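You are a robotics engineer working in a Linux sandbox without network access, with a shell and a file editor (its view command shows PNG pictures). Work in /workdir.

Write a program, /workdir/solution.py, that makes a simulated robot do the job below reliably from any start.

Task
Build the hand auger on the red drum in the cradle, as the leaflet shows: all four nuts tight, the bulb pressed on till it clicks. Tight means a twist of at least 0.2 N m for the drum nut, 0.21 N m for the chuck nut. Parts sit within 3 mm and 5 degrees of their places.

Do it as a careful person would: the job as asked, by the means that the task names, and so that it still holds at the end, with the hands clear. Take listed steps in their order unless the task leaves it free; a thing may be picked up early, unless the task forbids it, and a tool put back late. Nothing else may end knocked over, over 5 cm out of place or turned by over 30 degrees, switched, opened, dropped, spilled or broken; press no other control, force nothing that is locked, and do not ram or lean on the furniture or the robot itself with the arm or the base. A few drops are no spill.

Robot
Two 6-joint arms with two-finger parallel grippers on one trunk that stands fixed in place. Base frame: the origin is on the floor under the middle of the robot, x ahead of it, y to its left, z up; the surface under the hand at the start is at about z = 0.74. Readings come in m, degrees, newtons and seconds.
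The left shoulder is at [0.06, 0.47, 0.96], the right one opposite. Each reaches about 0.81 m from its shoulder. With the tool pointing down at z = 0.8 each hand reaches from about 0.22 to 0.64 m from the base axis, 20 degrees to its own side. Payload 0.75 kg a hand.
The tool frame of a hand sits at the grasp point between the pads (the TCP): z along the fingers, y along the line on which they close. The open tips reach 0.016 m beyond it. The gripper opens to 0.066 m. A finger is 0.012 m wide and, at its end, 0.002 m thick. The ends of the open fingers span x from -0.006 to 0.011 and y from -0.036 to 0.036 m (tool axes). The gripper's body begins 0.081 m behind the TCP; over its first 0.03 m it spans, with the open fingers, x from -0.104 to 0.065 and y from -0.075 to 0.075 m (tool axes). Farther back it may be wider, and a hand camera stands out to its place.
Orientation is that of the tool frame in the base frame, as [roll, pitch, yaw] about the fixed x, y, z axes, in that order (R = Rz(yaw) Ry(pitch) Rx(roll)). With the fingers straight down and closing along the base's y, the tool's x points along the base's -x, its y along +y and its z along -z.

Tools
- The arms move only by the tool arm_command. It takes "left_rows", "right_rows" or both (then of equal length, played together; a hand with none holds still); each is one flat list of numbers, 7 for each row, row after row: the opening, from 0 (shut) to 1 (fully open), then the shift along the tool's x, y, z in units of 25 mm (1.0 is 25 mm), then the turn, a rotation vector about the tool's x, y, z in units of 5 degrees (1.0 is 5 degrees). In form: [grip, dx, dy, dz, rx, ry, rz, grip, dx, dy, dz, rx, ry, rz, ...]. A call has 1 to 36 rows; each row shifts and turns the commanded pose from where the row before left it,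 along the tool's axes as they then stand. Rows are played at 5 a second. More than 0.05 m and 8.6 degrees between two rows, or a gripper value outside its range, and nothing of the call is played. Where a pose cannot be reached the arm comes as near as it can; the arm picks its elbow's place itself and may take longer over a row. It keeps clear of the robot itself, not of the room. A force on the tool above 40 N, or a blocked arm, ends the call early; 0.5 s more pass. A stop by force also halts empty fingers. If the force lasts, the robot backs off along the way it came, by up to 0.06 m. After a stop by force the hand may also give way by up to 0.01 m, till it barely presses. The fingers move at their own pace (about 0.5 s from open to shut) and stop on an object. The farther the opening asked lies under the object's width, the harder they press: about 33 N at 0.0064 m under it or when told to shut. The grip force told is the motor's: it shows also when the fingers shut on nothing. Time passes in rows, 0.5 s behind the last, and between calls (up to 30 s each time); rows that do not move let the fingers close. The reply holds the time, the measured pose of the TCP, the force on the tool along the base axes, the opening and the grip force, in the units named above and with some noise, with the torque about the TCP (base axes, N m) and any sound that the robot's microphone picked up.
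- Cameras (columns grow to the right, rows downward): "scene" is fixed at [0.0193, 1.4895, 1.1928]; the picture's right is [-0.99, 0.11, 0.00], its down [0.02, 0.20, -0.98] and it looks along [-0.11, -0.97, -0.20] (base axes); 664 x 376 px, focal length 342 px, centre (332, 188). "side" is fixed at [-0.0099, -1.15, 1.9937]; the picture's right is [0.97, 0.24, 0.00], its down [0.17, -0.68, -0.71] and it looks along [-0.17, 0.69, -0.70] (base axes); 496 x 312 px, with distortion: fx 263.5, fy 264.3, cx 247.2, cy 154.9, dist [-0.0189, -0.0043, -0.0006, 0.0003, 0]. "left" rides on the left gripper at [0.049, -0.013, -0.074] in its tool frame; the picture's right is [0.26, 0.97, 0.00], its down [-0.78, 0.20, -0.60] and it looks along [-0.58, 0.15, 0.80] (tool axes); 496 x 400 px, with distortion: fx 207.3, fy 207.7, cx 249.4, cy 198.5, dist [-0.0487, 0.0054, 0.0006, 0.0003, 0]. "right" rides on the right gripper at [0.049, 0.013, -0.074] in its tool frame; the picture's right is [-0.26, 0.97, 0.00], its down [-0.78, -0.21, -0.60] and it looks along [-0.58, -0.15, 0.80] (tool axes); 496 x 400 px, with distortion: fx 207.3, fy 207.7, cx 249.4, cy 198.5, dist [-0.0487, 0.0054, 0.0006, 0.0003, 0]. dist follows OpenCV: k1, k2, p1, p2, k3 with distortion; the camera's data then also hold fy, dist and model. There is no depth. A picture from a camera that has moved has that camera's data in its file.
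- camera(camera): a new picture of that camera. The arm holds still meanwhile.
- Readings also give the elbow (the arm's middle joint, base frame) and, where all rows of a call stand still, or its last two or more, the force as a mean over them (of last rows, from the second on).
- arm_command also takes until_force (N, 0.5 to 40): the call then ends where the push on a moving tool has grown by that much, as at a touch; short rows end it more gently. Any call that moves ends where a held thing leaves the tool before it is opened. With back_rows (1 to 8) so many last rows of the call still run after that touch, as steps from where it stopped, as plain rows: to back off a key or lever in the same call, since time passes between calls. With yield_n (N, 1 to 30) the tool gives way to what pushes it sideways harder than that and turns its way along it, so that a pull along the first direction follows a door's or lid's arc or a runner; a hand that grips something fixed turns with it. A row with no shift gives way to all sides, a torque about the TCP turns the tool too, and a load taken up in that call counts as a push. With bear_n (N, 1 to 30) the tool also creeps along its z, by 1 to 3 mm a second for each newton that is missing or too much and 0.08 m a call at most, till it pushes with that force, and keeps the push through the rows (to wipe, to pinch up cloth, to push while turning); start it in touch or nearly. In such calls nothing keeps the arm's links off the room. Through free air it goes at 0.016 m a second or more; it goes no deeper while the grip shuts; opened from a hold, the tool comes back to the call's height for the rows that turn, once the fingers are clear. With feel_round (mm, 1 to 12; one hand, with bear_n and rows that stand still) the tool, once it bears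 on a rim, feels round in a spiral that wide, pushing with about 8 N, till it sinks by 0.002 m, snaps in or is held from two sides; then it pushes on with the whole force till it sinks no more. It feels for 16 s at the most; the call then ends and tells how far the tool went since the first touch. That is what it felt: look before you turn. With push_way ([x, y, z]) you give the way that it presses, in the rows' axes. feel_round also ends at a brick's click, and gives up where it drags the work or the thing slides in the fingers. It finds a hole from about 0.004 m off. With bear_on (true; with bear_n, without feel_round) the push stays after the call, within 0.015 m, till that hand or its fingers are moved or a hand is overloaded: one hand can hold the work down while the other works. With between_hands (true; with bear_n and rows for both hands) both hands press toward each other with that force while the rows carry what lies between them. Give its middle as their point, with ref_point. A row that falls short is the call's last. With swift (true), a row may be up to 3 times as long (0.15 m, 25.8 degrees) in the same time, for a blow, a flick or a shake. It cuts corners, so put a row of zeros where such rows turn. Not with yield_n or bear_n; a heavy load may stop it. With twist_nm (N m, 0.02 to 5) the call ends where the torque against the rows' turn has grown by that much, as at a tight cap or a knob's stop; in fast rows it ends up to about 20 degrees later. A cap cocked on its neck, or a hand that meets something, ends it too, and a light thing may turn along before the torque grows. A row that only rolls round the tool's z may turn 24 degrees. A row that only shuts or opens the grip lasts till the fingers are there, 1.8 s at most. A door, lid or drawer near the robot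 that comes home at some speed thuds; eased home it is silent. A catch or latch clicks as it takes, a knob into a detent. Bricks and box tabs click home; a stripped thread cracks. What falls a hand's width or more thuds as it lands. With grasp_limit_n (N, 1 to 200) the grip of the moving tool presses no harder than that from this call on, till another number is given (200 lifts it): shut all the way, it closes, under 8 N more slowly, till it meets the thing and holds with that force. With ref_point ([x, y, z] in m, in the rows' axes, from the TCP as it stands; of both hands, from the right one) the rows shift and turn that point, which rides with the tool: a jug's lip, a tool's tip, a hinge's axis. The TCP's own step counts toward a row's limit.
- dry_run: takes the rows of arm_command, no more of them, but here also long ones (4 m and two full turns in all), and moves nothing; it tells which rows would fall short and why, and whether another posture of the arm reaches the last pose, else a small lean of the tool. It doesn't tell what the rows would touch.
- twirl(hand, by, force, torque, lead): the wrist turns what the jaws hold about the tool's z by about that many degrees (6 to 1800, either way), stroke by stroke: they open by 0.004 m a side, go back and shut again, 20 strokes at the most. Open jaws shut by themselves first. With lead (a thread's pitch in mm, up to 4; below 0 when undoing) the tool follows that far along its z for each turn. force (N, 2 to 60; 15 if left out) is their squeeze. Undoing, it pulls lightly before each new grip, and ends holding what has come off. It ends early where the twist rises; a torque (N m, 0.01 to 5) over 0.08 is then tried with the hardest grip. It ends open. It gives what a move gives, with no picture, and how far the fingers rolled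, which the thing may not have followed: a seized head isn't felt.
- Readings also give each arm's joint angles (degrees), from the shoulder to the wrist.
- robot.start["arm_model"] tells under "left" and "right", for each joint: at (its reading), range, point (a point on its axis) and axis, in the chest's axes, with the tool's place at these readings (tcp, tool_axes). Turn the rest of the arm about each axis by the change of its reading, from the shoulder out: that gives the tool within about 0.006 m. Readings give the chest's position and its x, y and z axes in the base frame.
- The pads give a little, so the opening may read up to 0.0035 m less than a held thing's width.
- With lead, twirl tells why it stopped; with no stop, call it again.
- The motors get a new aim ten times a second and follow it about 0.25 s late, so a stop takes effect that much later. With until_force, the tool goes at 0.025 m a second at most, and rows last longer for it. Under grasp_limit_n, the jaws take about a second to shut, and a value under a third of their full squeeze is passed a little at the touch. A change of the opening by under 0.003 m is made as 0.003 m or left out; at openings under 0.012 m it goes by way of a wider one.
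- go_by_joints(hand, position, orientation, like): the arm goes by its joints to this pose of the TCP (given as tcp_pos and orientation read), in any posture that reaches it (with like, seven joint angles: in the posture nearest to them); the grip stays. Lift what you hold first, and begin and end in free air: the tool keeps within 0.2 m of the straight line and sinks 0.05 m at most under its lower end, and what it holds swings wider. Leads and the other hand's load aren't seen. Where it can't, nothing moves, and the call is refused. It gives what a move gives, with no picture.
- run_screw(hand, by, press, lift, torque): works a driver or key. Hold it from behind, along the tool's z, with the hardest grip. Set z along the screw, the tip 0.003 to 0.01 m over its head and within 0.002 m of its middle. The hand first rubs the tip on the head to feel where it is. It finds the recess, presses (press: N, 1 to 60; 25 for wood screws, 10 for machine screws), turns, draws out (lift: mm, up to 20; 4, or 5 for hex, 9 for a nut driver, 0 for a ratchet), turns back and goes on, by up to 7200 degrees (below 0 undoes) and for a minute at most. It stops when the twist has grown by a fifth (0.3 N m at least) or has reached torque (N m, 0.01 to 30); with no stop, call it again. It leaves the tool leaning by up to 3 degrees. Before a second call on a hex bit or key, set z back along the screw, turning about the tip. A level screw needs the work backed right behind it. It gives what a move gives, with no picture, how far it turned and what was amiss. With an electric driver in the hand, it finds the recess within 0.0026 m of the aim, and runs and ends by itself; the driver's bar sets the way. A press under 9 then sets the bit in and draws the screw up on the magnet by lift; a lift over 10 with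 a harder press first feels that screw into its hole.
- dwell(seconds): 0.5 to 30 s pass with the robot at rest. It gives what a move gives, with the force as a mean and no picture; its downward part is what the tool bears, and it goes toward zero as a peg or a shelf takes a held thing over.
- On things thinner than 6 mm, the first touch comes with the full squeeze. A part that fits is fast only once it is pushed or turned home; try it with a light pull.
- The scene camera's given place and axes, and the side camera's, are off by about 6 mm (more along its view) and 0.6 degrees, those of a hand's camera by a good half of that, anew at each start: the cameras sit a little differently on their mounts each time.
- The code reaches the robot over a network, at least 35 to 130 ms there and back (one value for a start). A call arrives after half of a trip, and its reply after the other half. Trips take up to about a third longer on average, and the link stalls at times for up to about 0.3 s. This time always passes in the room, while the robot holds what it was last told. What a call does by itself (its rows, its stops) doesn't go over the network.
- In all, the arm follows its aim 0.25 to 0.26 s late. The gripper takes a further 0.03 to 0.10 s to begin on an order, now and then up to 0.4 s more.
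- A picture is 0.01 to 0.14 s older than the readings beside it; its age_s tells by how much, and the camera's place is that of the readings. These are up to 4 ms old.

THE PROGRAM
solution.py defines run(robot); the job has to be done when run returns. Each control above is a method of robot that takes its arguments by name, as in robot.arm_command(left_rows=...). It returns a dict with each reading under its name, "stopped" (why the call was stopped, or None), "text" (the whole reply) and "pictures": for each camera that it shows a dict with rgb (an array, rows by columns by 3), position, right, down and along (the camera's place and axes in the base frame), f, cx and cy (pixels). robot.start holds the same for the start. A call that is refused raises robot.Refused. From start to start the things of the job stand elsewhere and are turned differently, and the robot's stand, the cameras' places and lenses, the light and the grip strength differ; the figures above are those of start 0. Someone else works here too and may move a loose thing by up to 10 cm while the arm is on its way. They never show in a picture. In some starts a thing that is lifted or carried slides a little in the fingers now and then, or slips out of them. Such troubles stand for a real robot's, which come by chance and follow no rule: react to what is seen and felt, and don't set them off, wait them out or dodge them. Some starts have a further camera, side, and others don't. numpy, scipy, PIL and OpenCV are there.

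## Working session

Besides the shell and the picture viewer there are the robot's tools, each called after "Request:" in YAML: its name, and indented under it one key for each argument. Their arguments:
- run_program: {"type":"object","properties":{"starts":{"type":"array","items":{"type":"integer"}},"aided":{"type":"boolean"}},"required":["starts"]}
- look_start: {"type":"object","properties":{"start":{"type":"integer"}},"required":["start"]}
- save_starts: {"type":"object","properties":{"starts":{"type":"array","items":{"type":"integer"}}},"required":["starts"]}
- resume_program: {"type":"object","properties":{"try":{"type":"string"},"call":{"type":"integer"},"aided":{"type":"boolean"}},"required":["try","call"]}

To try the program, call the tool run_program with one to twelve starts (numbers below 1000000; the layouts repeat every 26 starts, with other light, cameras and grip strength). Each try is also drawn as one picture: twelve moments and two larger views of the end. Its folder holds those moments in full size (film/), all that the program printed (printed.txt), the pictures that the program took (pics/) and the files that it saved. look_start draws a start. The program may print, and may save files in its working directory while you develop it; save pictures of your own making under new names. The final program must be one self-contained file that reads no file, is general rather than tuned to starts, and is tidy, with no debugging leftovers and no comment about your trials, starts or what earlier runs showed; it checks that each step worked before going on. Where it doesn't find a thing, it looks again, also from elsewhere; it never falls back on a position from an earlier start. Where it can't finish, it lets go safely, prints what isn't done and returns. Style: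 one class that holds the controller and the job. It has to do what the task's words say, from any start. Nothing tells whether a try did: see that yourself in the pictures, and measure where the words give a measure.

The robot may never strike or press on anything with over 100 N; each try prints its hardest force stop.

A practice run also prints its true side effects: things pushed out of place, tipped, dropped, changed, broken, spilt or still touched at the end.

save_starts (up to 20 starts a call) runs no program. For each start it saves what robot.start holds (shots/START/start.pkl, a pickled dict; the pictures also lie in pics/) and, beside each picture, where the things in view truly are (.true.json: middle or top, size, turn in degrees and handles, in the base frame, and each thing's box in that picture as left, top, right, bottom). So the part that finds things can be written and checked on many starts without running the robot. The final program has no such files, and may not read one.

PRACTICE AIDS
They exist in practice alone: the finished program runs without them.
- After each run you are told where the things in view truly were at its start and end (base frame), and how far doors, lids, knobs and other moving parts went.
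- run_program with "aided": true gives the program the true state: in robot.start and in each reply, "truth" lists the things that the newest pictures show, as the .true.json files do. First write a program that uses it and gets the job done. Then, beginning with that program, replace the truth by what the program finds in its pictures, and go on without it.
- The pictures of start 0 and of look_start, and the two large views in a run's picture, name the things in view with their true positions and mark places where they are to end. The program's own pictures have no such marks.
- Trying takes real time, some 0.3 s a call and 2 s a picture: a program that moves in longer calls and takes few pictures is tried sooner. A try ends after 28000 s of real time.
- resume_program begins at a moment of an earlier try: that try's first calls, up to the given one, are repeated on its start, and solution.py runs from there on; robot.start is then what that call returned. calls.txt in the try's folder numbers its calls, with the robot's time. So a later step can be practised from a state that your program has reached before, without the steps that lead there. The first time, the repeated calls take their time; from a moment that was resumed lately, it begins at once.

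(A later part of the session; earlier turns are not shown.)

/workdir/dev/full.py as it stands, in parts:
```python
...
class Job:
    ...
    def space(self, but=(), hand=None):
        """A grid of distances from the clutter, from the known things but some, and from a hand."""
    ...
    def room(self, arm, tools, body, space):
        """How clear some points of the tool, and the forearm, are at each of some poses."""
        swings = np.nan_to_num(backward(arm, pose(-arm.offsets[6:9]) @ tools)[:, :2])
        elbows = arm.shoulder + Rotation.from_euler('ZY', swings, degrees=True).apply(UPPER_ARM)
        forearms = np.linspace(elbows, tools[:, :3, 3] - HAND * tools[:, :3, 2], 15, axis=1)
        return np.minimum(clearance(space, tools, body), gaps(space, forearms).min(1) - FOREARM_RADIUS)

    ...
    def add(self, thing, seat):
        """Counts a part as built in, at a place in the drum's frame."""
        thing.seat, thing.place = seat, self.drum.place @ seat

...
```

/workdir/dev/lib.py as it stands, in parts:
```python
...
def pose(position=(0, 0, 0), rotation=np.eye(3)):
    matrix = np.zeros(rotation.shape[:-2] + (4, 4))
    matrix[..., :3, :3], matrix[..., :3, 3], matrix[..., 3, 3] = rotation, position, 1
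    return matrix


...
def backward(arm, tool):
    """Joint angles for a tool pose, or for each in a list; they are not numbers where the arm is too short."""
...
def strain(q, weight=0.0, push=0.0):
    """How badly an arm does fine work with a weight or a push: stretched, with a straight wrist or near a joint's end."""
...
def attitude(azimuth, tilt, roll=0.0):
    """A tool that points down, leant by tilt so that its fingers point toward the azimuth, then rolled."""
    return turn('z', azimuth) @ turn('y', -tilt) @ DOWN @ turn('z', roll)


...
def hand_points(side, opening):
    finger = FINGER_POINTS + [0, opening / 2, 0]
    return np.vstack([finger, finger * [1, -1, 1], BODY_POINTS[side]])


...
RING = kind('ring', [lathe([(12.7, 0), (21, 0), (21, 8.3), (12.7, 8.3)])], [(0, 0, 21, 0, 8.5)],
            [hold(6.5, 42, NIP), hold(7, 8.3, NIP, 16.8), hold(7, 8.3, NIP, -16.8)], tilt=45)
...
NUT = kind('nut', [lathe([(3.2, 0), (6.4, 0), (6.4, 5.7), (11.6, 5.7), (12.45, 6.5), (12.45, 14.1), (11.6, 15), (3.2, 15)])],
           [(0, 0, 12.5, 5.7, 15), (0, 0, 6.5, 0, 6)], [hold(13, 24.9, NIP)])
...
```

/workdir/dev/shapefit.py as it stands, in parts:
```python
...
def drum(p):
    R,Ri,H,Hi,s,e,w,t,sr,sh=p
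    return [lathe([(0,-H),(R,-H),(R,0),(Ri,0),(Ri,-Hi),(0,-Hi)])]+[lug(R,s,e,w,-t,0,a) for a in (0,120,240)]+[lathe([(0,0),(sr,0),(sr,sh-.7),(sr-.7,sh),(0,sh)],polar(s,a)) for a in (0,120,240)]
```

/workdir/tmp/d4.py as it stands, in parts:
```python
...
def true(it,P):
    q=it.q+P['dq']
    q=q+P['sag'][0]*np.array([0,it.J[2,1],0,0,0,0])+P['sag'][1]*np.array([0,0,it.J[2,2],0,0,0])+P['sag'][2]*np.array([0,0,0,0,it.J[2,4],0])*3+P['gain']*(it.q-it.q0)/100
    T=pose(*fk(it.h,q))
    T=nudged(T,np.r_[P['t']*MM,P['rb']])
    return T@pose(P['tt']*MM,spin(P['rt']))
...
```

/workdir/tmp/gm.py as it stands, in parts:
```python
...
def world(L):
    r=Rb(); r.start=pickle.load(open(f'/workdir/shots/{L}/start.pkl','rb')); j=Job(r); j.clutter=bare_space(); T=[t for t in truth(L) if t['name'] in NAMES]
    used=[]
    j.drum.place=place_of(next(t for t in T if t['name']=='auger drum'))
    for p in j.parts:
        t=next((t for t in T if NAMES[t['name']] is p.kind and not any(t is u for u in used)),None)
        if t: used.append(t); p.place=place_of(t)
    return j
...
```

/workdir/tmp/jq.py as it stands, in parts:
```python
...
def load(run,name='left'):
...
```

```bash
cd /workdir; cat dev/job_3.py
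```

```text
    # ------------------------------------------------------------ turning nuts

    def start_nut(self, thing):
        """Sets a drum nut on its stud, where it slides down to the start of its thread, and runs it down."""
        if thing.seat is None:
            arm, seat = self.present(thing)
            self.dock(arm, None, seat, 0.015, 0.012)
            self.let_be(arm, pose(UP * 0.0055) @ thing.step.seat, 0.006, 0.003)
        self.roll_nut(thing)

    def plan_roll(self, thing):
        """The arm, and the facing, lean and side of a finger's flank, that best roll a drum nut along its rim."""
        top = carry(self.drum.place, [*thing.seat[:2, 3], STUD_TOP])
        outward, best = heading(top - self.drum.place[:3, 3]), (np.inf,)
        ways = list(product(outward + np.arange(-60, 61, 5), np.outer((-1, 1), (30, 35, 40, 44, 48, 52, 56)).ravel(), (1, -1)))
        paths = np.array([[flank_at(top + polar(NUT.width / 2, facing) + polar(along, facing - 90), facing, lean, side)
                           for along in flank_span(lean)] for facing, lean, side in ways])
        for arm in self.arms:
            costs = self.stance(arm, paths, 0, self.space([thing]), push=3)
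            costs += [3 * abs(np.cos(np.radians(facing - heading(top - arm.shoulder)))) + abs(abs(lean) - 48) / 20
                      for facing, lean, _ in ways]
            best = min(best, (costs.min(), arm, *ways[costs.argmin()]), key=lambda way: way[0])
        if best[0] == np.inf:
            raise Trouble('a drum nut is out of reach')
        return best[1:]

    def roll_nut(self, thing):
        """Runs a drum nut down its stud by stroking its rim with the flank of the shut fingers."""
        arm, facing, lean, side = self.plan_roll(thing)
        first, last = flank_span(lean)
        site, push, inset = self.drum.place, -polar(5.5, facing), 0.2 * (last - first)

        def tool(along, gap, rise=0.0):
            top = carry(site, [*thing.seat[:2, 3], STUD_TOP + rise])
            return flank_at(top + polar(NUT.width / 2 + gap, facing) + polar(along, facing - 90), facing, lean, side)

        def stroke(start, end):
            steps = [(start, 0.005, 0.0), (start, -0.002, push / 2)] + [(along, -0.002, push) for along in np.linspace(start, end, 4)]
            steps += [(end, 0.003, 0.0), (end, 0.005, 0.0), ((start + end) / 2, 0.005, 0.0)]
            return [(self.joints(arm, tool(along, gap)), force) for along, gap, force in steps]

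        self.park(self.other(arm))
        self.set_grip(arm, 0, 0)
        rounds = [0.0] * int(np.clip(thing.seat[2, 3] - NUT_SEAT - 0.0007, 0, 0.0043) / 0.00085) + [inset] * int(0.34 / (last - first - inset))
        for _ in range(3):
            self.travel(arm, tool(last, 0.008, 0.025))
            site = self.inspect(arm, part=thing).site
            self.line(arm, tool(last, 0.007), 0.01)
            self.settle(arm, tool(last, 0.005), FLANK * [1, side, 1], MM, tries=2)
            while rounds and self.drive(arm, 3 * (steps := stroke(first + rounds[0], last - rounds[0]))):
                self.rebase(arm, steps[-1][0], 0.3)
                rounds.pop(0)
            self.line(arm, tool(first, 0.01, 0.025), 0.012)
            if not rounds:
                return self.add(thing, pose([*thing.seat[:2, 3], NUT_SEAT]))
        raise Trouble('a drum nut does not run down')

    def plan_pinch(self, thing, middle, shortest, longest, tips):
        """The cost, arm, tilt, lean and azimuths of the best clockwise stroke of the fingers about an upright axis.

        It shuns strokes that would wedge a tilted finger in between a drum nut and the cover.
        """
        best, space, small = Bag(cost=np.inf), self.space([thing]), thing.kind is NUT
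        for lean, arm, tilt in product((0, -21, 21, -29, 29) if small else (0,), self.arms, (0, 8, 16, 25, 32, 39, 45, 50)):
            if best.cost < abs(lean) / 10:
                break
            azimuths = heading(middle - arm.shoulder) + np.arange(150, -151, -3)
            tools = np.array([pinch_at(middle, azimuth, tilt, lean) if small else hand_at(middle, PAD, azimuth, tilt)
                              for azimuth in azimuths])
            costs = self.stance(arm, np.stack([tools, pose(UP * 0.03) @ tools], 1), thing.kind.width + 0.005, space, tips)
            costs += small * (abs(wrap(azimuths - heading(middle - self.drum.place[:3, 3]) - 90)) < 45) * tilt / 6
            for count in range(shortest // 3 + 1, longest // 3 + 2):
                worst = np.lib.stride_tricks.sliding_window_view(costs, count).max(1)
                cost = worst.min() + tilt / 30 + abs(lean) / 28 + 4 * np.log(longest / (3 * count - 3))
                if cost < best.cost:
                    best = Bag(cost=cost, arm=arm, tilt=tilt, lean=lean, azimuths=azimuths[worst.argmin():][:count])
        return best

    def twist(self, arm):
        """The clockwise twist on what the fingers hold, from the last joint's torque."""
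        along = self.tool(arm)[:3, 2]
        return (self.reply[arm.name + '_ft_torque'] @ along + 0.07) / along[2]

    def stroke(self, arm, path, push, rows):
        """Turns the hand along some joint readings; tells the twist felt after each few rows."""
        twists = np.full(-(-len(path) // rows), -np.inf)
        for k in range(len(twists)):
            if not self.drive(arm, [(q, push) for q in path[k * rows:][:rows]]):
                break
            twists[k] = self.twist(arm)
        return twists

    def wrench(self, arm, thing, path, push, rows, idle):
        """Grips a nut and turns it, till the twist is ample or the fingers lose it; tells the twists beyond the idle ones."""
        self.set_grip(arm, 0, 3)
        twists = []
        while len(twists) < len(idle) and max(twists, default=0) < 0.36 and arm.opening > thing.kind.width - 0.003:
            twist = self.stroke(arm, path[len(twists) * rows:][:rows], push, rows)[0] - idle[len(twists)]
            twists.append(twist if arm.opening > thing.kind.width - 0.003 else 0.0)
        self.set_grip(arm, thing.kind.width + 0.008)
        return twists or [0.0]

    def tighten_nut(self, thing):
        """Tightens a drum nut with the fingertips; where the cover is in their way, they slide down it to the nut.

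        It tells whether the nut has borne the twist that is asked for.
        """
        top = carry(self.drum.place, [*thing.seat[:2, 3], STUD_TOP])
        deep, shallow = self.plan_pinch(thing, top - UP * 0.008, 9, 27, MM), self.plan_pinch(thing, top - UP * 0.0025, 9, 27, -MM)
        way, depth, push = (shallow, 0.005, -3 * UP) if shallow.cost + 1.5 < deep.cost else (deep, 0.007, 0.0)
        if way.cost == np.inf:
            raise Trouble('a drum nut is out of reach')
        arm, azimuths = way.arm, np.linspace(way.azimuths[0], way.azimuths[-1], len(way.azimuths) // 2 + 2)
        clear, least = 0.033 * abs(np.sin(np.radians(way.lean))), int(100 / (azimuths[0] - azimuths[-1])) + (way.tilt > 20)

        def tool(azimuth, rise):
            return pinch_at(top + UP * rise, azimuth, way.tilt, way.lean)

        def path(rise):
            return [self.joints(arm, tool(azimuth, rise)) for azimuth in azimuths[1:]]

        self.park(self.other(arm))
        self.set_grip(arm, NUT.width + 0.008, 0)
        self.travel(arm, tool(azimuths[0], clear + 0.012))
        peaks, idle = [], self.stroke(arm, path(clear + 0.012), 0.0, 1)
        while len(peaks) < least or len(peaks) < least + 3 and sorted(peaks)[-3] < 0.25:
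            self.line(arm, tool(azimuths[0], clear + 0.007), 0.01)
            top = carry(self.inspect(arm, part=thing).site, [*thing.seat[:2, 3], STUD_TOP])
            self.add(thing, pose([*thing.seat[:2, 3], NUT_SEAT]))
            if len(peaks) == least and max(peaks) < 0.15:
                break
            self.settle(arm, tool(azimuths[0], clear + 0.003), TIP, 0.7 * MM, tries=3)
            self.drive(arm, [(self.joints(arm, tool(azimuths[0], rise)), push) for rise in (clear / 2 - MM, -depth, -depth)])
            peaks.append(max(self.wrench(arm, thing, path(-depth), push, 1, idle)))
            self.lift(arm, clear + depth + 0.008, 0.008)
        self.lift(arm, 0.02)
        return sorted(peaks)[-2] > 0.2

    def fasten_nut(self, thing):
        for _ in range(3):
            if self.tighten_nut(thing):
                return
            self.roll_nut(thing)
        raise Trouble('a drum nut does not get tight')

    def screw_chuck(self, thing):
        """Screws the chuck nut down, stroke by stroke, till it is tight."""
        middle = self.drum.place[:3, 3] + UP * (SHOULDER + 0.02)
        way = self.plan_pinch(thing, middle, 30, 180, 2 * MM)
        if way.cost == np.inf:
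            raise Trouble('the chuck nut is out of reach')
        arm, tilt, azimuths, turned, hard = way.arm, way.tilt, way.azimuths[::2], 0, 0
        self.park(self.other(arm))
        self.set_grip(arm, CHUCK.width + 0.012, 0)
        self.travel(arm, hand_at(middle + UP * 0.03, PAD, azimuths[0], tilt))
        self.line(arm, hand_at(middle, PAD, azimuths[0], tilt), 0.012)
        middle = carry(self.inspect(arm, part=thing).site, UP * (SHOULDER + 0.02))
        path, rows, idle = [self.joints(arm, hand_at(middle, PAD, azimuth, tilt)) for azimuth in azimuths], 3, None
        while hard < 3 and turned < 3500:
            self.settle(arm, self.tool(arm, path[0]), PAD, MM, tries=2)
            if idle is None:
                idle = self.stroke(arm, path[1:], 0.0, rows)
                done = len(path)
            else:
                twists = self.wrench(arm, thing, path[1:], -1.5 * UP, rows, idle)
                done, hard = rows * len(twists), hard + 1 if np.percentile(twists, 70) > 0.17 else 0
            self.follow(arm, path[:done][::-1])
            turned += 6 * done
        self.lift(arm, 0.03)
        if hard < 3 or not self.seated(thing, thing.step.seat):
            raise Trouble('the chuck nut does not get tight')
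```

```bash
cd /workdir; cat dev/job_4.py dev/job_5.py
```

```text
    # ------------------------------------------------------------ finding things

    def sweep(self, shift):
        """Pictures of the whole table from well above everything."""
        views, space = [], self.space()
        for arm in self.arms:
            for x, y, tilt in ((0.5, 0.34, 15), (0.49, 0.11, 18), (0.4, 0.09, 0), (0.28, 0.09, 0), (0.28, 0.34, 0), (0.4, 0.34, 0)):
                tools = np.array([pose([x - back, (y + shift) * arm.side, z], attitude(0, tilt))
                                  for z in (1.0, 1.03, 1.06) for back in (0, 0.02, 0.04)])
                costs = strain(backward(arm, pose(-arm.offsets[6:9]) @ tools) - arm.offsets[:6])
                fit_for_use = (costs < 2) & (self.room(arm, tools, hand_points(arm.side, OPENING), space) > 0.025)
                if fit_for_use.any():
                    views.append(self.look_from(arm, tools[fit_for_use.argmax()]))
        return views

    def find_drum(self, views):
        """Tells the drum from the other red things, and takes the views that show it as its first sightings."""
        best = 0.55, None
        for view in views:
            label(view)
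        for place in candidates(views, DRUM, False, True)[:3]:
            for view in best_views(DRUM, place, views)[:2]:
                found = sight(view, DRUM.shape, inverse(view.pose) @ place, 40, range(-60, 60, 6))
                if found.score > best[0] and abs((view.pose @ found.place)[2, 3] - RIM) < 0.03:
                    best = found.score, view.pose @ found.place
        if best[1] is not None:
            self.drum.place = pose([*best[1][:2, 3], RIM], turn('z', wrap(heading(best[1][:3, 0]), 120)))
            for view in views:
                if likeness(view, DRUM, self.drum.place)[1] > 0.6:
                    self.sight_drum(view, 40, range(-12, 13, 4))

    def spot(self, kind, views, allowed):
        """The best rated place of a part of some kind, standing or lying; those far off or tried in vain count for less."""
        best = Bag(rating=0.0)
        for toppled in (False, True) if kind.posts[0, 2] < 0.02 else (False,):
            for place in candidates(views, kind, toppled, allowed)[:3 if toppled or kind is COVER else 6]:
                for raised in np.unique(self.boards[np.linalg.norm(SPOTS[..., :2] - place[:2, 3], axis=2) < 0.012]):
                    found = weigh(kind, pose(UP * (BOARD - TABLE) * raised) @ place, views)
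                    found.rating -= max(apart(place, self.drum.place)[0] - 0.43, 0)
                    found.rating -= 0.12 * any(name == kind.name and apart(place, decoy)[0] < 0.015 for name, decoy in self.decoys)
                    best = max(best, found, key=lambda option: option.rating)
        return best

    def locate(self, views):
        """Finds the table, the loose parts and the clutter in some views; tells the parts about which it is in doubt."""
        for view in views:
            view.pose = self.eye(view.arm, view.q)
            label(view)
        self.table, self.boards = table_top(votes(views, TABLE + 0.004))
        fixed, doubtful = [thing for thing in self.things if thing.seat is not None], []
        allowed = self.table & (stamp(bare_space(), posts_of(DRUM, self.drum.place))[..., 2] > 0) & (abs(SPOTS[..., 1]) < 0.6)
        for view, thing in product(views, fixed):
            blank(view, thing.kind, thing.place)
        for thing in sorted((part for part in self.parts if part.seat is None), key=lambda part: -part.kind.bulk):
            found = self.spot(thing.kind, views, allowed)
            thing.place, thing.rating = found.place if found.rating > 0.4 else None, found.rating
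            doubtful += [thing] * int(found.rating < 0.54)
            for view in views if thing.place is not None else ():
                blank(view, thing.kind, thing.place)
        taken = stamp(bare_space(), np.vstack([posts_of(thing.kind, thing.place) for thing in self.things]))[..., :8].min(2) < 0.006
        self.clutter = clutter_of(views, self.table & ~taken, self.boards & ~taken)
        return doubtful

    def survey(self, wanted, views=()):
        """Looks over the table, again from elsewhere as long as one of some parts is in doubt."""
        views = list(views) or self.sweep(0)
        for shift in (0.08, -0.05, None):
            doubtful = self.locate(views)
            if shift is None or not any(thing is other for thing, other in product(wanted, doubtful)):
                return
            views += self.sweep(shift)

    def close_views(self, thing):
        """Two pictures of a loose part from close by, along clear lines of sight."""
        height, space, views = thing.kind.posts[:, 4].max(), self.space(), []
        middle = carry(thing.place, thing.kind.posts[:, :3].mean(0) * [1, 1, 0] + UP * 0.3 * height)
        spot, others = np.array([-0.02, 0, 0.05 + thing.kind.bulk + 0.25 * height + 0.02]), self.space([thing])
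        for arm in sorted(self.arms, key=lambda arm: np.linalg.norm(arm.shoulder - middle)):
            for swing, tilt in ((-30, 25), (30, 25), (0, 10), (-30, 45), (30, 45), (0, -15), (-65, 35), (65, 35), (0, 55)):
                tool = self.vantage(arm, middle, swing, tilt, 0, spot, space)
                if tool is not None and gaps(others, np.linspace(carry(tool, arm.mount[:3, 3]), middle, 20)[:-2]).min() > MM:
                    views.append(self.look_from(arm, tool))
                    label(views[-1])
                if len(views) == 2:
                    return views
        return views

    def distrust(self, thing):
        self.decoys.append((thing.kind.name, thing.place))
        thing.place = None

    def find(self, thing):
        """Fits the places of a loose part and its neighbours from close by; if it is gone, the table is surveyed anew."""
        for _ in range(3):
            if thing.place is None:
                self.survey([thing])
            if thing.place is None:
                break
            views = self.close_views(thing)
            for other in (other for other in self.things if other is not thing):
                if other.seat is None and apart(other.place, thing.place)[0] < 0.08 + other.kind.bulk:
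                    found = weigh(other.kind, other.place, views)
                    other.place = found.place if found.rating > 0.55 else other.place
                for view in views:
                    blank(view, other.kind, other.place)
            near = np.linalg.norm(SPOTS[..., :2] - thing.place[:2, 3], axis=2) < (0.13 if thing.kind is GRIP else 0.02 + thing.kind.bulk)
            found = max(weigh(thing.kind, thing.place, views), self.spot(thing.kind, views, near), key=lambda found: found.rating)
            thing.rating = found.rating
            if found.rating > thing.kind.least:
                thing.place = found.place
                return
            self.distrust(thing)
        raise Trouble(f'the {thing.kind.name} is not to be seen')

    # ------------------------------------------------------------ the whole job

    def prepare(self):
        """Gauges the cameras and the arms, and finds the drum and the parts."""
        for arm in self.arms:
            self.gauge_camera(arm)
        views = []
        for shift in (0, 0.08, -0.05):
            if self.drum.place is None:
                views += self.sweep(shift)
                self.find_drum(views)
        if self.drum.place is None:
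            raise Trouble('the drum is not to be seen')
        arms = sorted(self.arms, key=lambda arm: np.linalg.norm(arm.shoulder - self.drum.place[:3, 3]))
        for ways, wanted in zip(GAUGING, (self.parts[:2], self.parts)):
            for arm in arms:
                self.gauge_arm(arm, ways)
            self.survey(wanted, views)

    def recover(self):
        """Takes the hands up and off the work, and stands on the table what one of them holds."""
        for arm in sorted(self.arms, key=lambda arm: bool(arm.held)):
            if arm.held:
                place = self.tool(arm) @ arm.held.grasp
                if np.hypot(*(place - self.drum.place)[:2, 3]) < 0.1:
                    step = arm.held.step
                    self.line(arm, pose(UP * max(RIM + step.seat[2, 3] + step.high - place[2, 3], 0)) @ self.tool(arm), 0.012)
                self.put_back(arm)
            elif not arm.parked:
                self.set_grip(arm, arm.opening + 0.006)
                self.lift(arm, 0.03)
            self.park(arm)

    def persist(self, action, *things):
        """Does a step; after trouble, it recovers and tries the step again."""
        for left in (2, 1, 0):
            try:
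                return action(*things)
            except (Trouble, self.robot.Refused):
                if not left:
                    raise
            try:
                self.recover()
            except Trouble:
                self.recover()

    def steps(self):
        coil, cover, *nuts, ring, grip, collet, chuck, bulb = self.parts
        return [('find the parts', self.prepare), ('move hemmed-in parts', self.gather), ('lay the coil in', self.seat_coil, coil),
                ('move hemmed-in parts', self.gather), ('put the cover on', self.seat_cover, cover),
                *[(f'run drum nut {k + 1} down', self.start_nut, nut) for k, nut in enumerate(nuts)],
                *[(f'tighten drum nut {k + 1}', self.fasten_nut, nut) for k, nut in enumerate(nuts)],
                ('put the thrust ring on', self.slide_on, ring), ('put the pistol grip on', self.slide_on, grip),
                ('point the pistol grip as in the leaflet', self.swing_handle, grip),
                ('put the collet on', self.slide_on, collet), ('put the chuck nut on', self.slide_on, chuck),
                ('tighten the chuck nut', self.screw_chuck, chuck), ('press the bulb on', self.press_bulb, bulb),
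                ('check how the pistol grip points', self.swing_handle, grip)]

    def run(self):
        steps = self.steps()
        try:
            while steps:
                self.persist(*steps[0][1:])
                steps.pop(0)
            print('The auger is built.')
        except (Trouble, self.robot.Refused) as trouble:
            print(f'Stopped: {trouble}. Not done:', '; '.join(step[0] for step in steps))
        for _ in range(2):
            try:
                return self.recover()
            except (Trouble, self.robot.Refused) as trouble:
                print(f'The hands are not clear yet: {trouble}.')
```

```bash
cd /workdir; cat tmp/lay.py tmp/gm.py tmp/pp.py tmp/nuts.py; cat tmp/mock.py
```

```text
exec(open('/workdir/tmp/gm.py').read().split("if __name__")[0])
for L in map(int,sys.argv[1:]):
    j=world(L); T=[t for t in truth(L) if t['name'] in NAMES]
    print('L%d'%L,'drum',j.drum.place[:2,3].round(3),' '.join('%s(%d,%d%s%s)'%(NAMES[t['name']].name,*np.round(np.array(t['centre'][:2])*1000),',z%d'%(t['foot_top_z'][0]*1000) if t['foot_top_z'][0]>.742 else '',',T%d'%t['tilt'] if t['tilt']>3 else '')+('y%d'%t['yaw'] if t['name']=='pistol grip' else '') for t in T if t['name']!='auger drum'))
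exec(open('/workdir/tmp/rp.py').read())
def world(L):
    r=Rb(); r.start=pickle.load(open(f'/workdir/shots/{L}/start.pkl','rb')); j=Job(r); j.clutter=bare_space(); T=[t for t in truth(L) if t['name'] in NAMES]
    used=[]
    j.drum.place=place_of(next(t for t in T if t['name']=='auger drum'))
    for p in j.parts:
        t=next((t for t in T if NAMES[t['name']] is p.kind and not any(t is u for u in used)),None)
        if t: used.append(t); p.place=place_of(t)
    return j
if __name__=='__main__':
  for L,kind,at in ((1,NUT,(.648,.072)),(4,RING,(.604,.096))):
    j=world(L); th=min((t for t in j.parts if t.kind is kind),key=lambda t:np.hypot(*(t.place[:2,3]-at))); sp=j.space([th]); print(L,th.place[:3,3],j.drum.place[:3,3])
    for dx in (.02,.01,0,-.01,-.02,-.03):
        print('%+.0f'%(dx*1000),' '.join('%5.1f'%min(j.table_costs(w,pose([dx,dy,0])@th.place,USUAL,sp).min() for w in kind.holds) for dy in np.arange(.06,-.061,-.01)))
exec(open('/workdir/tmp/gm.py').read().split("if __name__")[0])
for L in map(int,sys.argv[1:]):
    j=world(L)
    for p in j.parts[:5]: j.add(p,p.step.seat)
    j.parts=j.parts[:5]; row=[]; t0=time.time()
    for th in j.parts[2:5]:
        top=carry(j.drum.place,[*th.seat[:2,3],STUD_TOP]); d,s=j.plan_pinch(th,top-UP*.008,9,27,MM),j.plan_pinch(th,top-UP*.0025,9,27,-MM); w=s if s.cost+3<d.cost else d
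        row.append('%s %.1f'%('push' if w is s else 'deep',w.cost)+(' %s t%d lean%d %d..%d'%(w.arm.name[0],w.tilt,w.lean,*w.azimuths[[0,-1]]) if w.cost<np.inf else ''))
    print(L,j.drum.place[:2,3].round(3),' | '.join(row),'%.0fs'%(time.time()-t0),flush=True)
import pickle, numpy as np, sys, re
for run in sys.argv[1:]:
    L=pickle.load(open(f'/workdir/runs/{run}/log.pkl','rb')); out=open(f'/workdir/runs/{run}/out.txt').read()
    seq={0:[],1:[],2:[],3:[]}; c0=None; G=max(max(e['r'].get('left_grip_force',0),e['r'].get('right_grip_force',0)) for e in L)
    for e in L:
        T=e['r'].get('truth')
        if e['name']!='camera' or not T: continue
        for t in T:
            if t['name']=='auger drum' and c0 is None: c0=np.array(t['centre'][:2])-[.012,0]
        for t in T:
            if t['name']=='drum nut' and .805<t['centre'][2]<.823 and c0 is not None:
                d=np.array(t['centre'][:2])-c0; seq[int(round(np.degrees(np.arctan2(d[1],d[0]))/120))%3].append((e['tag'][:2],round(t['centre'][2]*1000),t['yaw']))
    for k in range(3):
        m=re.search(r'===== %02dfasten(.*?)(MARK|Stopped)'%(8+k), out, re.S)
        if not m or not seq[k]: continue
        s=m.group(1); P=re.findall(r'plan pinch (\S+)(.*)', s)[:2]; w=int(float(P[1][0])+1.5<float(P[0][0]))
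        W=re.findall(r'wrench \[([^\]]*)\] idle \[[^\]]*\] (\S+)', s); tw=[np.array(a.split(),float) for a,b in W]
        if not tw: continue
        rolled=[y for t,z,y in seq[k] if t<'%02d'%(8+k)][-1]; d=lambda y:round((y-seq[k][0][2]+180)%360-180)
        print(run[:3],run[9:],k,'G%.0f'%G,'push' if w else 'deep',re.sub(r' +',' ',P[w][1]),'z',seq[k][-1][1],'D',d(rolled),d(seq[k][-1][2]),'n',len(W),'med %.2f max %.2f'%(np.median(np.concatenate(tw[1:] or tw)),max(map(max,tw))),'open',' '.join('%.1f'%(1000*float(b)) for a,b in W))
import sys; sys.path[:0]=['/workdir/tmp','/workdir/dev']
exec(open('/workdir/dev/full.py').read()+open('/workdir/dev/harness.py').read())
from dbg import sheet, overlay; from tt import *
COL={'drum':(170,35,30),'cover':(170,35,30),'coil':(45,45,45),'grip':(45,45,45),'nut':(55,55,55),'collet':(190,150,50),'ring':(215,205,215),'chuck':(215,205,215),'bulb':(215,205,215)}
class Mock:
    class Refused(Exception): pass
    def __init__(s,i):
        s.start=pickle.load(open(f'/workdir/shots/{i}/start.pkl','rb')); s.r=dict(s.start); T=truth(i); s.pic=s.start['pictures']
        s.w=[Bag(kind=NAMES[t['name']],place=place_of(t),by=None,on=False,turn=0) for t in T if t['name'] in NAMES]
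        s.w=[t for k,t in enumerate(s.w) if t.kind is NUT or not any(o.kind is t.kind for o in s.w[k+1:])]; s.drum=next(t for t in s.w if t.kind is DRUM)
        s.junk=[[hull([(np.array(t['centre'])+turn('z',t['yaw'])@(np.array(t['size'])*[x,y,0]/2))*[1,1,0]*1000+[0,0,z*1000] for x in(-1,1) for y in(-1,1) for z in (.74,t['foot_top_z'][1]-.01*(t['name']=='auger parts board'))])] for t in T if t['name']=='auger parts board']
        s.T={n:pose(s.start[n+'_tcp_pos'],Rotation.from_euler('xyz',s.start[n+'_orientation'],degrees=True).as_matrix()) for n in('left','right')}
        s.mount={n:inverse(s.T[n])@make_view(s.pic[n]).pose for n in s.T}; s.op={n:.066 for n in s.T}; s.clock=0; s.rays={}; s.nut=None
    def reply(s):
        r=dict(s.r,clock=s.clock,text='',pictures={})
        for n,T in s.T.items():
            r[n+'_tcp_pos']=T[:3,3].tolist(); r[n+'_orientation']=Rotation.from_matrix(T[:3,:3]).as_euler('xyz',degrees=True).tolist(); r[n+'_opening']=round(s.op[n],4)
            r[n+'_ft_torque']=[0,0,.3*(s.nut is not None and s.op[n]<.033 and (s.nut.kind is NUT or s.nut.turn>60))]
            if 'press' in s.j.robot.tag: r['text']='snap'
        return r
    def arm_command(s,left_rows=None,right_rows=None,**k):
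        n='left' if left_rows else 'right'; rows=np.reshape(left_rows or right_rows,(-1,7)); assert np.isfinite(rows).all() and len(rows)<=36
        assert (np.linalg.norm(rows[:,1:4],axis=1)<2).all() and (np.linalg.norm(rows[:,4:],axis=1)<1.72).all()
        for g,*d in rows:
            s.T[n]=s.T[n]@pose(np.array(d[:3])*.025,spin(np.array(d[3:])*5)); held=next((t for t in s.w if t.by==n),None); s.clock+=.2
            if held: held.place=s.T[n]@held.grasp
            if g>0:
                s.op[n]=g*.066; s.nut=None
                if held:
                    held.by=None; rel=inverse(s.drum.place)@held.place; st=min((x for x in STEPS if x.kind is held.kind),key=lambda x:np.linalg.norm((x.seat-rel)[:2,3]))
                    if np.linalg.norm((st.seat-rel)[:2,3])<.006:
                        held.on=True; held.place=s.drum.place@pose(st.seat[:3,3]+UP*{'nut':.0055,'chuck':.006,'bulb':.0025}.get(held.kind.name,0),rel[:3,:3]); held.seat=st.seat
                    else: held.place=pose(UP*(TABLE-carry(held.place,post_points(held.kind.posts))[:,2].min()))@held.place
            elif not held and s.op[n]>0 and not s.nut:
                s.op[n]=0; tag=s.j.robot.tag
                for t in s.w:
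                    if t.on:
                        if ('fasten' in tag and t.kind is NUT or 'screw' in tag and t.kind is CHUCK) and np.linalg.norm((s.T[n]-t.place)[:3,3])<.028: s.nut=t; s.op[n]=t.kind.width-.001
                        continue
                    for way in t.kind.holds:
                        if np.linalg.norm(carry(t.place,way.tools[...,:3,3]+way.tools[...,:3,:3]@way.pad)-carry(s.T[n],way.pad),axis=-1).min()<.003 and any(getattr(p,'hold',0) is way for p in s.j.parts): t.by=n; t.grasp=inverse(s.T[n])@t.place; s.op[n]=way.width-.001
            if s.nut: s.nut.turn+=1; s.nut.place[2,3]=s.drum.place[2,3]+s.nut.seat[2,3]
        s.clock+=.7; return s.reply()
    def camera(s,camera):
        n=camera; v=make_view(s.pic[n]); v.pose=s.T[n]@s.mount[n]; s.clock+=.3
        if n not in s.rays: s.rays[n]=rays_of(v,np.stack(np.meshgrid(np.arange(496),np.arange(400)),-1))
        R=s.rays[n]; W=R@v.pose[:3,:3].T; D=(TABLE-v.pose[2,3])/np.minimum(W[...,2],-1e-6); F=v.pose[:3,3]+W*D[...,None]
        im=np.where(((F[...,0]>.22)&(F[...,0]<.9)&(F[...,1]<.6)&(F[...,1]>-.8))[...,None],[135.,150,138],[150.,130,120]); eye=inverse(v.pose)
        items=[(t.kind.shape,eye@t.place,COL[t.kind.name],post_points(t.kind.posts)) for t in s.w]+[(f,p,(60,60,60),f[0].points) for f,p in zip(FINGERS,finger_places(s.mount[n],s.op[n]))]+[(b,eye,(150,105,70),b[0].points) for b in s.junk]
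        for shape,p,c,pts in items:
            P=carry(p,pts); P=P[P[:,2]>.3*np.linalg.norm(P,axis=1)]
            if not len(P): continue
            q=project(v,P); lo=np.clip(q.min(0)-8,0,[496,400]).astype(int); hi=np.clip(q.max(0)+8,0,[496,400]).astype(int)
            if (hi-lo).min()<3: continue
            w=slice(lo[1],hi[1]),slice(lo[0],hi[0]); d=depth_of([(shape,p)],R[w].reshape(-1,3)).reshape(R[w].shape[:2]); m=d<D[w]
            X=W[w]*np.where(np.isfinite(d),d,9)[...,None]; N=unit(np.cross(np.gradient(X,axis=0),np.gradient(X,axis=1))*1e8)
            im[w][m]=(np.array(c)*(.7+.4*abs(N@unit(np.array([.3,.2,1]))))[...,None])[m]; D[w][m]=d[m]
        r=s.reply(); r['pictures']={n:dict(s.pic[n],rgb=np.clip(cv2.GaussianBlur(im,(0,0),.7)+np.random.randn(400,496,3),0,255).astype(np.uint8),position=v.pose[:3,3],right=v.pose[:3,0],down=v.pose[:3,1],along=v.pose[:3,2])}; return r
class M(Dev):
    lead=staticmethod(lambda *a,**k: np.zeros(6))
    def reckon(s,arm): arm.aim=arm.q; arm.way=np.zeros(6)
    def gauge_camera(s,arm): s.park(s.other(arm))
    def world(s,thing): return min((t for t in s.robot.robot.w if t.kind is thing.kind),key=lambda t:np.linalg.norm((t.place-thing.place)[:3,3]))
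    def roll_nut(s,thing): super().roll_nut(thing); s.world(thing).place[2,3]=RIM+NUT_SEAT
    def view_work(s,thing,*a):
        if 'swing' in s.robot.tag: s.world(thing).place=thing.place.copy()
        return super().view_work(thing,*a)
    def mark(s,name): s.say('MARK',name)
if __name__=='__main__':
  for i in map(int,sys.argv[1:]):
    os.makedirs(f'/workdir/tmp/mock{i}',exist_ok=True); os.chdir(f'/workdir/tmp/mock{i}'); open('views.pkl','w'); out=sys.stdout; sys.stdout=open('out.txt','w',buffering=1)
    r=Mock(i); j=M(r); r.j=j
    try: j.run()
    except Exception: traceback.print_exc(file=sys.stdout)
    sys.stdout=out; print(i,'steps',j.count,'clock',round(r.clock),[l[:200] for l in open('out.txt') if 'TROUBLE' in l or 'Error' in l or 'recover ' in l][:4],flush=True)
```

```bash
cd /workdir; python tmp/lay.py $(seq 0 25) | cut -c1-230; python tmp/gm.py; ls shots/1 shots/1/pics
```

```text
L0 drum [0.526 0.1  ] coil(625,358) cover(421,311) ring(614,204) grip(591,-93)y2 collet(393,27) nut(321,-46) nut(661,-163) nut(530,-211) chuck(319,-193) bulb(412,-236)
L1 drum [0.526 0.15 ] coil(616,353) cover(421,361) ring(462,-199) grip(592,-63)y100 collet(543,-157) nut(648,72) nut(391,-172) nut(336,-197) chuck(406,197) bulb(396,95)
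L2 drum [0.525 0.1  ] coil(640,359) cover(421,311) ring(393,120) grip(537,-121)y-138 collet(356,19) nut(405,4) nut(402,59) nut(457,-246) chuck(545,-257) bulb(362,-251)
L3 drum [0.476 0.   ] coil(584,179) cover(349,228) ring(615,-79) grip(594,-179)y-11 collet(341,-49) nut(337,66) nut(353,-201,z748,T4) nut(468,-320) chuck(484,-237) bulb(485,-150)
L4 drum [0.526 0.1  ] coil(582,264) cover(404,321) grip(603,-148)y-153 collet(360,114) nut(396,63) nut(333,-176,T15) nut(313,-113) chuck(306,-43) bulb(501,-148) ring(604,96)
L5 drum [0.425 0.15 ] coil(529,358) cover(330,414) ring(499,17) grip(571,177)y104 collet(297,1) nut(312,96) nut(286,-140) chuck(499,-168) bulb(384,22,z749) nut(278,218)
L6 drum [0.476 0.2  ] coil(581,463) cover(371,411) ring(620,252) grip(553,-77)y-94 collet(288,107) nut(633,175) nut(303,190) nut(363,156) chuck(393,-144) bulb(480,53)
L7 drum [0.475 0.1  ] coil(584,302) cover(369,315) ring(627,87) grip(565,-82)y92 collet(361,58) nut(308,137) nut(656,-111) nut(465,-65) chuck(312,-55,z749) bulb(345,5)
L8 drum [0.476 0.1  ] coil(567,314) cover(339,320) ring(322,149) grip(636,67)y-102 collet(438,-256,T90) nut(305,-239) nut(421,-199,z749) nut(347,88) chuck(560,-65) bulb(642,-48)
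L9 drum [0.476 0.15 ] coil(496,421) cover(363,387) ring(503,257) grip(551,-72)y-146 collet(312,201) nut(307,138) nut(299,-44,z749) nut(458,40) chuck(325,63) bulb(276,85)
L10 drum [ 0.476 -0.1  ] coil(579,143) cover(363,145) ring(594,-119) grip(565,-301)y-55 collet(299,-381,T90) nut(279,-113) nut(465,-340) nut(317,-42) chuck(472,-281) bulb(356,-451)
L11 drum [0.475 0.2  ] coil(557,374) cover(359,418) ring(616,114) grip(552,-105)y88 collet(603,210) nut(377,153) nut(285,-121) nut(459,-41) chuck(299,184) bulb(503,50)
L12 drum [0.476 0.1  ] coil(570,310) cover(381,344) ring(468,-25) grip(619,134)y-77 collet(462,-123) nut(346,125) nut(293,-230) nut(468,-25,T77) chuck(311,-77,z749) bulb(285,129)
L13 drum [0.476 0.05 ] coil(579,308) cover(357,276) ring(303,36) grip(623,-241)y163 collet(369,23) nut(464,-152,z749) nut(498,-315) nut(602,-102) chuck(291,-266) bulb(307,-178)
L14 drum [0.526 0.2  ] coil(631,380) cover(444,430) ring(613,98) grip(635,-46)y145 collet(535,-158) nut(303,-22) nut(394,55,z749) nut(449,-159) chuck(391,185) bulb(662,242)
L15 drum [0.475 0.1  ] coil(575,281) cover(356,376) ring(534,-85) grip(699,-129)y-123 collet(562,-208) nut(374,76) nut(325,105) chuck(366,164) bulb(613,62) nut(528,-21)
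L16 drum [0.525 0.05 ] coil(611,325) cover(404,257) ring(343,63) grip(544,-124)y94 collet(328,-145) nut(419,-148,z749) nut(385,-295) nut(583,-243) chuck(420,34) bulb(384,130)
L17 drum [0.526 0.1  ] coil(606,293) cover(403,356) ring(354,179) grip(635,-116)y75 collet(521,-69) nut(354,21) nut(523,-147) nut(379,98) chuck(661,121) bulb(365,-250)
L18 drum [0.475 0.15 ] coil(563,362) cover(373,396) ring(339,218) grip(613,206)y93 collet(567,-27) nut(278,60) nut(353,-194) chuck(519,12) bulb(270,-88) nut(448,0)
L19 drum [0.475 0.   ] coil(564,251) cover(372,220) ring(523,105) grip(511,-195)y-121 nut(601,-134) nut(369,-9) nut(267,-290) chuck(617,-257) bulb(318,-359) collet(431,-260,z749)
L20 drum [0.476 0.   ] coil(542,186) cover(338,220) ring(578,-315) grip(513,-165)y-52 collet(702,-265) nut(425,-172) nut(391,-332) chuck(283,-344) bulb(322,-73) nut(352,64)
L21 drum [0.526 0.05 ] coil(578,294) cover(359,271) ring(553,154) grip(616,-114)y-157 collet(493,-239) nut(503,-133) nut(379,39) nut(366,-26) chuck(334,-303) bulb(310,-117)
L22 drum [0.526 0.15 ] coil(615,335) cover(398,361) ring(512,-19) grip(621,-141)y96 collet(393,195) nut(362,66) nut(424,-197) nut(362,-199) chuck(550,-131) bulb(323,-82)
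L23 drum [0.476 0.05 ] coil(563,284) cover(373,236) ring(607,-166) grip(540,-282)y67 collet(364,51) nut(536,-112) nut(464,-173) nut(406,-286) chuck(350,108) bulb(325,6)
L24 drum [0.476 0.   ] coil(554,212) cover(343,231) ring(350,61) grip(482,-181)y84 collet(461,-323) nut(359,-227,z749) nut(616,-74) nut(345,-342) chuck(286,-40) bulb(365,-69)
L25 drum [0.576 0.   ] coil(674,179) cover(484,197) ring(405,1) grip(723,-228)y-92 collet(478,-65) nut(617,-267) nut(458,56) chuck(549,-240,T90) bulb(433,-355) nut(477,-20)
1 [0.648 0.072 0.74 ] [0.526 0.15  0.803]
+20   inf   inf   inf   inf   inf   inf   inf   inf   inf   inf   inf   inf   inf
+10   inf   inf   inf   inf   inf   inf   inf   inf   inf   inf   inf   inf   inf
+0   inf   inf   inf   inf   inf   inf   inf   inf   inf   inf   inf   inf   inf
-10   inf   inf   inf   inf   inf   inf   inf   inf   inf   inf   inf   inf   inf
-20   inf   inf   inf   inf   inf   inf   inf   inf   inf   inf   inf   inf   inf
-30   inf   inf   inf   inf   inf   inf   inf   inf   inf   inf   inf   inf   inf
4 [0.604 0.096 0.74 ] [0.526 0.1   0.803]
+20   1.3   1.7   inf   inf   inf   inf   inf   inf   inf   inf   inf   inf   inf
+10   1.6   inf   inf   inf   inf   inf   inf   inf   inf   inf   inf   inf   inf
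+0   1.8   inf   inf   inf   inf   inf   inf   inf   inf   inf   inf   inf   inf
-10   inf   inf   inf   inf   inf   inf   inf   inf   inf   inf   inf   inf   inf
-20   inf   inf   inf   inf   inf   inf   inf   inf   inf   inf   inf   inf   inf
-30   inf   inf   inf   inf   inf   inf   inf   inf   inf   inf   inf   inf   inf
shots/1:
pics
start.pkl

shots/1/pics:
000_left.json
000_left.png
000_left.true.json
000_right.json
000_right.png
000_right.true.json
000_scene.json
000_scene.png
000_scene.true.json
000_side.json
000_side.png
000_side.true.json
```

```bash
cd /workdir; cat tmp/mock12.log tmp/mock8.log; cat > tmp/bf.py <<'E'
exec(open('/workdir/tmp/gm.py').read().split("if __name__")[0])
# brute force: where can shut fingertips get (z = 3 mm above the table) near the hard parts, any orientation
for L,kind,at in ((4,RING,(.604,.096)),(1,NUT,(.648,.072))):
    j=world(L); th=min((t for t in j.parts if t.kind is kind),key=lambda t:np.hypot(*(t.place[:2,3]-at))); sp=j.space([th]); print(L,th.place[:3,3],j.drum.place[:3,3])
    R=np.array([attitude(a,t,r) for a in range(-120,121,6) for t in range(10,71,5) for r in range(-180,180,15)]); K=[(a,t,r) for a in range(-120,121,6) for t in range(10,71,5) for r in range(-180,180,15)]
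    z=.005 if kind is RING else .010
    for dx in np.arange(.04,-.041,-.01):
        row=[]
        for dy in np.arange(.04,-.041,-.01):
            best=(-1,None)
            for arm in j.arms:
                P=th.place[:3,3]+[dx,dy,z]; T=pose(P-R@np.array([.002,0,.016]),R); q=backward(arm,T); ok=np.flatnonzero(strain(q)<6)
                if not len(ok): continue
                pts=hand_points(arm.side,0); r=j.room(arm,T[ok],pts[pts[:,2]<-.005][::7],sp); ok=ok[r>0]
                if not len(ok): continue
                r=j.room(arm,T[ok],pts[pts[:,2]<-.005],sp); k=r.argmax()
                if r[k]>best[0]: best=(r[k],arm.name[0],K[ok[k]])
            row.append('%4.1f'%(best[0]*1000)+(' %s%4d%3d%5d'%(best[1],*best[2]) if best[1] else ' '*14) if best[0]>-1 else ' '*18)
        print('%+3.0f'%(dx*1000),'|'.join(row),flush=True)
E
python tmp/bf.py
```

```text
4 [0.604 0.096 0.74 ] [0.526 0.1   0.803]
+40  9.0 l -48 25   90| 6.3 l -48 25   90| 3.1 l -60 30   75| 1.1 l -60 35   90|-2.4 l -48 30  105|-2.0 l -60 40   90|                  |                  |                  
+30  7.2 l -48 20  120| 4.8 l -54 30  105| 0.6 l -54 25  -60|-1.6 l -60 30  -75|-2.8 l -66 35   90|                  |                  |                  |                  
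+20  6.9 l -60 20   90| 3.7 l -66 25   90| 0.7 l -66 30   90|-6.0 l -60 25 -165|-7.9 l -66 30 -180|                  |                  |                  |                  
+10  3.3 l -72 20   90| 0.7 l -72 25   90|                  |                  |                  |                  |                  |                  |                  
 -0 -0.8 l -78 20   75|                  |                  |                  |                  |                  |                  |                  |                  
-10                   |                  |                  |                  |                  |                  |                  |                  |                  
-20                   |                  |                  |                  |                  |                  |                  |                  |                  
-30                   |                  |                  |                  |                  |                  |                  |                  |                  
-40                   |                  |                  |                  |                  |                  |                  |                  |                  
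1 [0.648 0.072 0.74 ] [0.526 0.15  0.803]
+40  0.9 l -48 45   90|-1.7 l -48 50  -75|-4.9 l -48 55  -15|-6.8 l -36 50  -30|-8.5 l -36 55  -45|                  |                  |                  |                  
+30  0.9 l -54 45   90|-3.4 l -48 45  -75|-5.6 l -42 45    0|-7.2 l -48 50  -15|-7.5 l -48 55    0|-9.1 l -42 55  -45|                  |                  |                  
+20  0.5 l -60 50  -90|-0.8 l -60 45   90|-7.1 l -48 40  105|-6.0 l -36 40  -45|                  |                  |-7.0 l -30 50  -15|                  |                  
+10 -2.1 l -54 35  -75|-0.6 l -66 50  -90|-4.4 l -48 35  105|-6.7 l -36 35  120|-7.8 l -18 45  -15|-7.8 l -24 45  -15|-5.5 l -30 45  -15|-6.6 l -36 50  -15|                  
 -0  0.7 l -66 40   90|-2.3 l -66 40  -75|-1.5 l -66 45   90|-6.3 l -60 40 -165|-7.4 l -42 35  120|-7.6 l -18 40    0|-5.9 l -12 50   15|-2.8 l -18 50   15|-1.3 l -24 50   15
-10 -0.3 l -72 40   90|-3.7 l -54 30  120|-5.5 l -54 30 -150|-5.5 l -48 30 -150|-7.4 l -54 35 -150|-8.0 l -48 35 -135|-4.8 l -12 45   15|-4.5 l -12 50   30|-3.0 l -18 50   15
-20 -3.8 l -72 30  105|-4.0 l -66 30  120|-7.2 l -48 25  135|-6.8 l -54 30  120|-5.5 l -18 30  150|-3.8 l -12 35 -105| 0.0 l  -6 45  -90| 0.4 l -12 45  -90| 1.0 l -12 50   30
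-30 -7.0 l -78 30  105|-7.3 l -72 30 -150|-7.4 l -60 25  135|-7.4 l -54 25  120|-6.3 l -12 30 -120|-1.6 l  -6 35 -105| 0.5 l -12 35 -105| 3.6 l  -6 45  -90| 3.6 l -12 45  -90
-40                   |                  |                  |                  |-3.0 l -12 25 -135| 1.8 l   6 45  -90| 1.5 l  -6 35 -105| 2.2 l   0 50  -75| 4.7 l  -6 45   30
```

```bash
cd /workdir; cat tmp/mock12.log tmp/mock8.log; ls runs | tr '\n' ' ' | fold -w 200; ls pics | head -30; cat tmp/bv.py; python - <<'E'
import json
for L in (1,4):
    seen=set()
    import glob
    for f in glob.glob(f'/workdir/shots/{L}/pics/*.true.json'):
        d=json.load(open(f)); d=d if isinstance(d,list) else d.get('things',d)
        for t in d:
            k=(t['name'],tuple(t['centre']))
            if k not in seen: seen.add(k); print(L,t['name'],t['centre'],t['size'],t['yaw'])
E
```

```text
12 steps 7 clock 1465 ["[378 1021s 147 142] TROUBLE the nut could not be picked up ['start_nut', 'present', 'fetch']\n", '[378 1021s 147 142] recover  [None, None]\n', "[471 1237s 185 172] TROUBLE the nut could not be picked up ['start_nut', 'present', 'fetch']\n", '[471 1237s 185 172] recover  [None, None]\n']
8 steps 19 clock 1741 ['[766 1735s 196 183] recover  [None, None]\n']
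003_start8 004_start0 005_start0 006_start0 007_start0 007_start3 008_start0 009_start0 010_start0 010_start11 010_start17 010_start20 010_start7 010_start8 011_start19 011_start3 012_start0 012_start
1 012_start2 012_start3 012_start4 012_start5 013_start1 014_start1 015_start0 015_start7 016_start0 017_start0 017_start1 017_start2 018_start0 019_start0 020_start0 020_start1 020_start2 021_start0 
021_start1 021_start2 022_start0 023_start0 024_start0 025_start0 026_start0 027_start0 028_start0 029_start0 030_start0 031_start0 032_start0 033_start0 034_start0 035_start0 036_start0 037_start0 03
8_start0 039_start0 040_start0 041_start0 042_start0 043_start0 043_start1 043_start2 043_start3 043_start4 043_start5 043_start6 043_start7 043_start8 044_start10 044_start11 044_start12 044_start13 
044_start14 044_start15 044_start16 044_start17 044_start18 044_start19 044_start20 044_start9 045_start21 045_start22 045_start23 045_start24 045_start25 045_start5 046_start0 046_start13 046_start15
 046_start18 046_start20 046_start7 047_start0 047_start15 047_start16 047_start18 047_start5 047_start6 048_start26 048_start28 048_start29 048_start35 048_start39 048_start6 049_start31 049_start33 
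049_start34 049_start36 049_start38 049_start40 049_start41 049_start42 049_start46 049_start55 050_start62 050_start63 050_start66 050_start69 050_start70 050_start71 050_start73 050_start74 050_star
t75 050_start76 051_start62 052_start100 052_start103 052_start86 052_start88 052_start90 052_start91 052_start93 052_start95 052_start96 052_start97 052_start98 052_start99 053_start1 exec(open('/workdir/tmp/rp.py').read())
V={v.n:v for v in load_views(sys.argv[1])}; sc=float(sys.argv[2])
ns=[n for n in V if int(sys.argv[3])<=n<=int(sys.argv[4])] if len(sys.argv)==5 else map(int,sys.argv[3:])
sheet([believed(V[n],sc) for n in ns],"/workdir/tmp/v.png",int(3/sc+.01))
1 cable coil [0.616, 0.353, 0.838] [0.127, 0.127, 0.196] 90.0
1 drum cover [0.421, 0.361, 0.804] [0.164, 0.161, 0.128] -60.0
1 thrust ring [0.462, -0.199, 0.744] [0.042, 0.042, 0.009] 82.0
1 pistol grip [0.592, -0.063, 0.763] [0.134, 0.039, 0.046] 100.0
1 cable collet [0.543, -0.157, 0.747] [0.016, 0.016, 0.014] -8.0
1 drum nut [0.648, 0.072, 0.747] [0.025, 0.025, 0.015] -8.0
1 drum nut [0.391, -0.172, 0.747] [0.025, 0.025, 0.015] 112.0
1 drum nut [0.336, -0.197, 0.747] [0.025, 0.025, 0.015] 145.0
1 chuck nut [0.406, 0.197, 0.758] [0.032, 0.032, 0.036] -29.0
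1 auger bulb [0.396, 0.095, 0.763] [0.024, 0.024, 0.047] -136.0
1 auger parts board [0.4, -0.065, 0.749] [0.17, 0.116, 0.019] -90.0
1 auger drum [0.538, 0.15, 0.787] [0.164, 0.161, 0.07] -90.0
1 thick washer [0.407, -0.269, 0.758] [0.018, 0.018, 0.002] -90.0
1 short sleeve [0.467, -0.269, 0.762] [0.013, 0.013, 0.027] -90.0
1 thick washer [0.407, -0.323, 0.758] [0.018, 0.018, 0.002] -90.0
1 short sleeve [0.467, -0.323, 0.762] [0.013, 0.013, 0.027] -90.0
4 cable coil [0.582, 0.264, 0.838] [0.127, 0.127, 0.196] 87.0
4 drum cover [0.404, 0.321, 0.804] [0.164, 0.161, 0.128] -8.0
4 pistol grip [0.603, -0.148, 0.763] [0.134, 0.039, 0.046] -153.0
4 cable collet [0.36, 0.114, 0.747] [0.016, 0.016, 0.014] -37.0
4 drum nut [0.396, 0.063, 0.747] [0.025, 0.025, 0.015] 136.0
4 drum nut [0.333, -0.176, 0.749] [0.025, 0.025, 0.015] -163.0
4 drum nut [0.313, -0.113, 0.747] [0.025, 0.025, 0.015] 128.0
4 chuck nut [0.306, -0.043, 0.758] [0.032, 0.032, 0.036] 109.0
4 auger bulb [0.501, -0.148, 0.763] [0.024, 0.024, 0.047] -137.0
4 auger parts board [0.4, -0.115, 0.749] [0.17, 0.116, 0.019] -90.0
4 auger drum [0.538, 0.1, 0.787] [0.164, 0.161, 0.07] -90.0
4 thick washer [0.407, -0.319, 0.758] [0.018, 0.018, 0.002] -90.0
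4 short sleeve [0.467, -0.319, 0.762] [0.013, 0.013, 0.027] -90.0
4 thick washer [0.407, -0.373, 0.758] [0.018, 0.018, 0.002] -90.0
4 short sleeve [0.467, -0.373, 0.762] [0.013, 0.013, 0.027] -90.0
4 sleeve board [0.435, -0.4, 0.751] [0.21, 0.116, 0.023] -90.0
```

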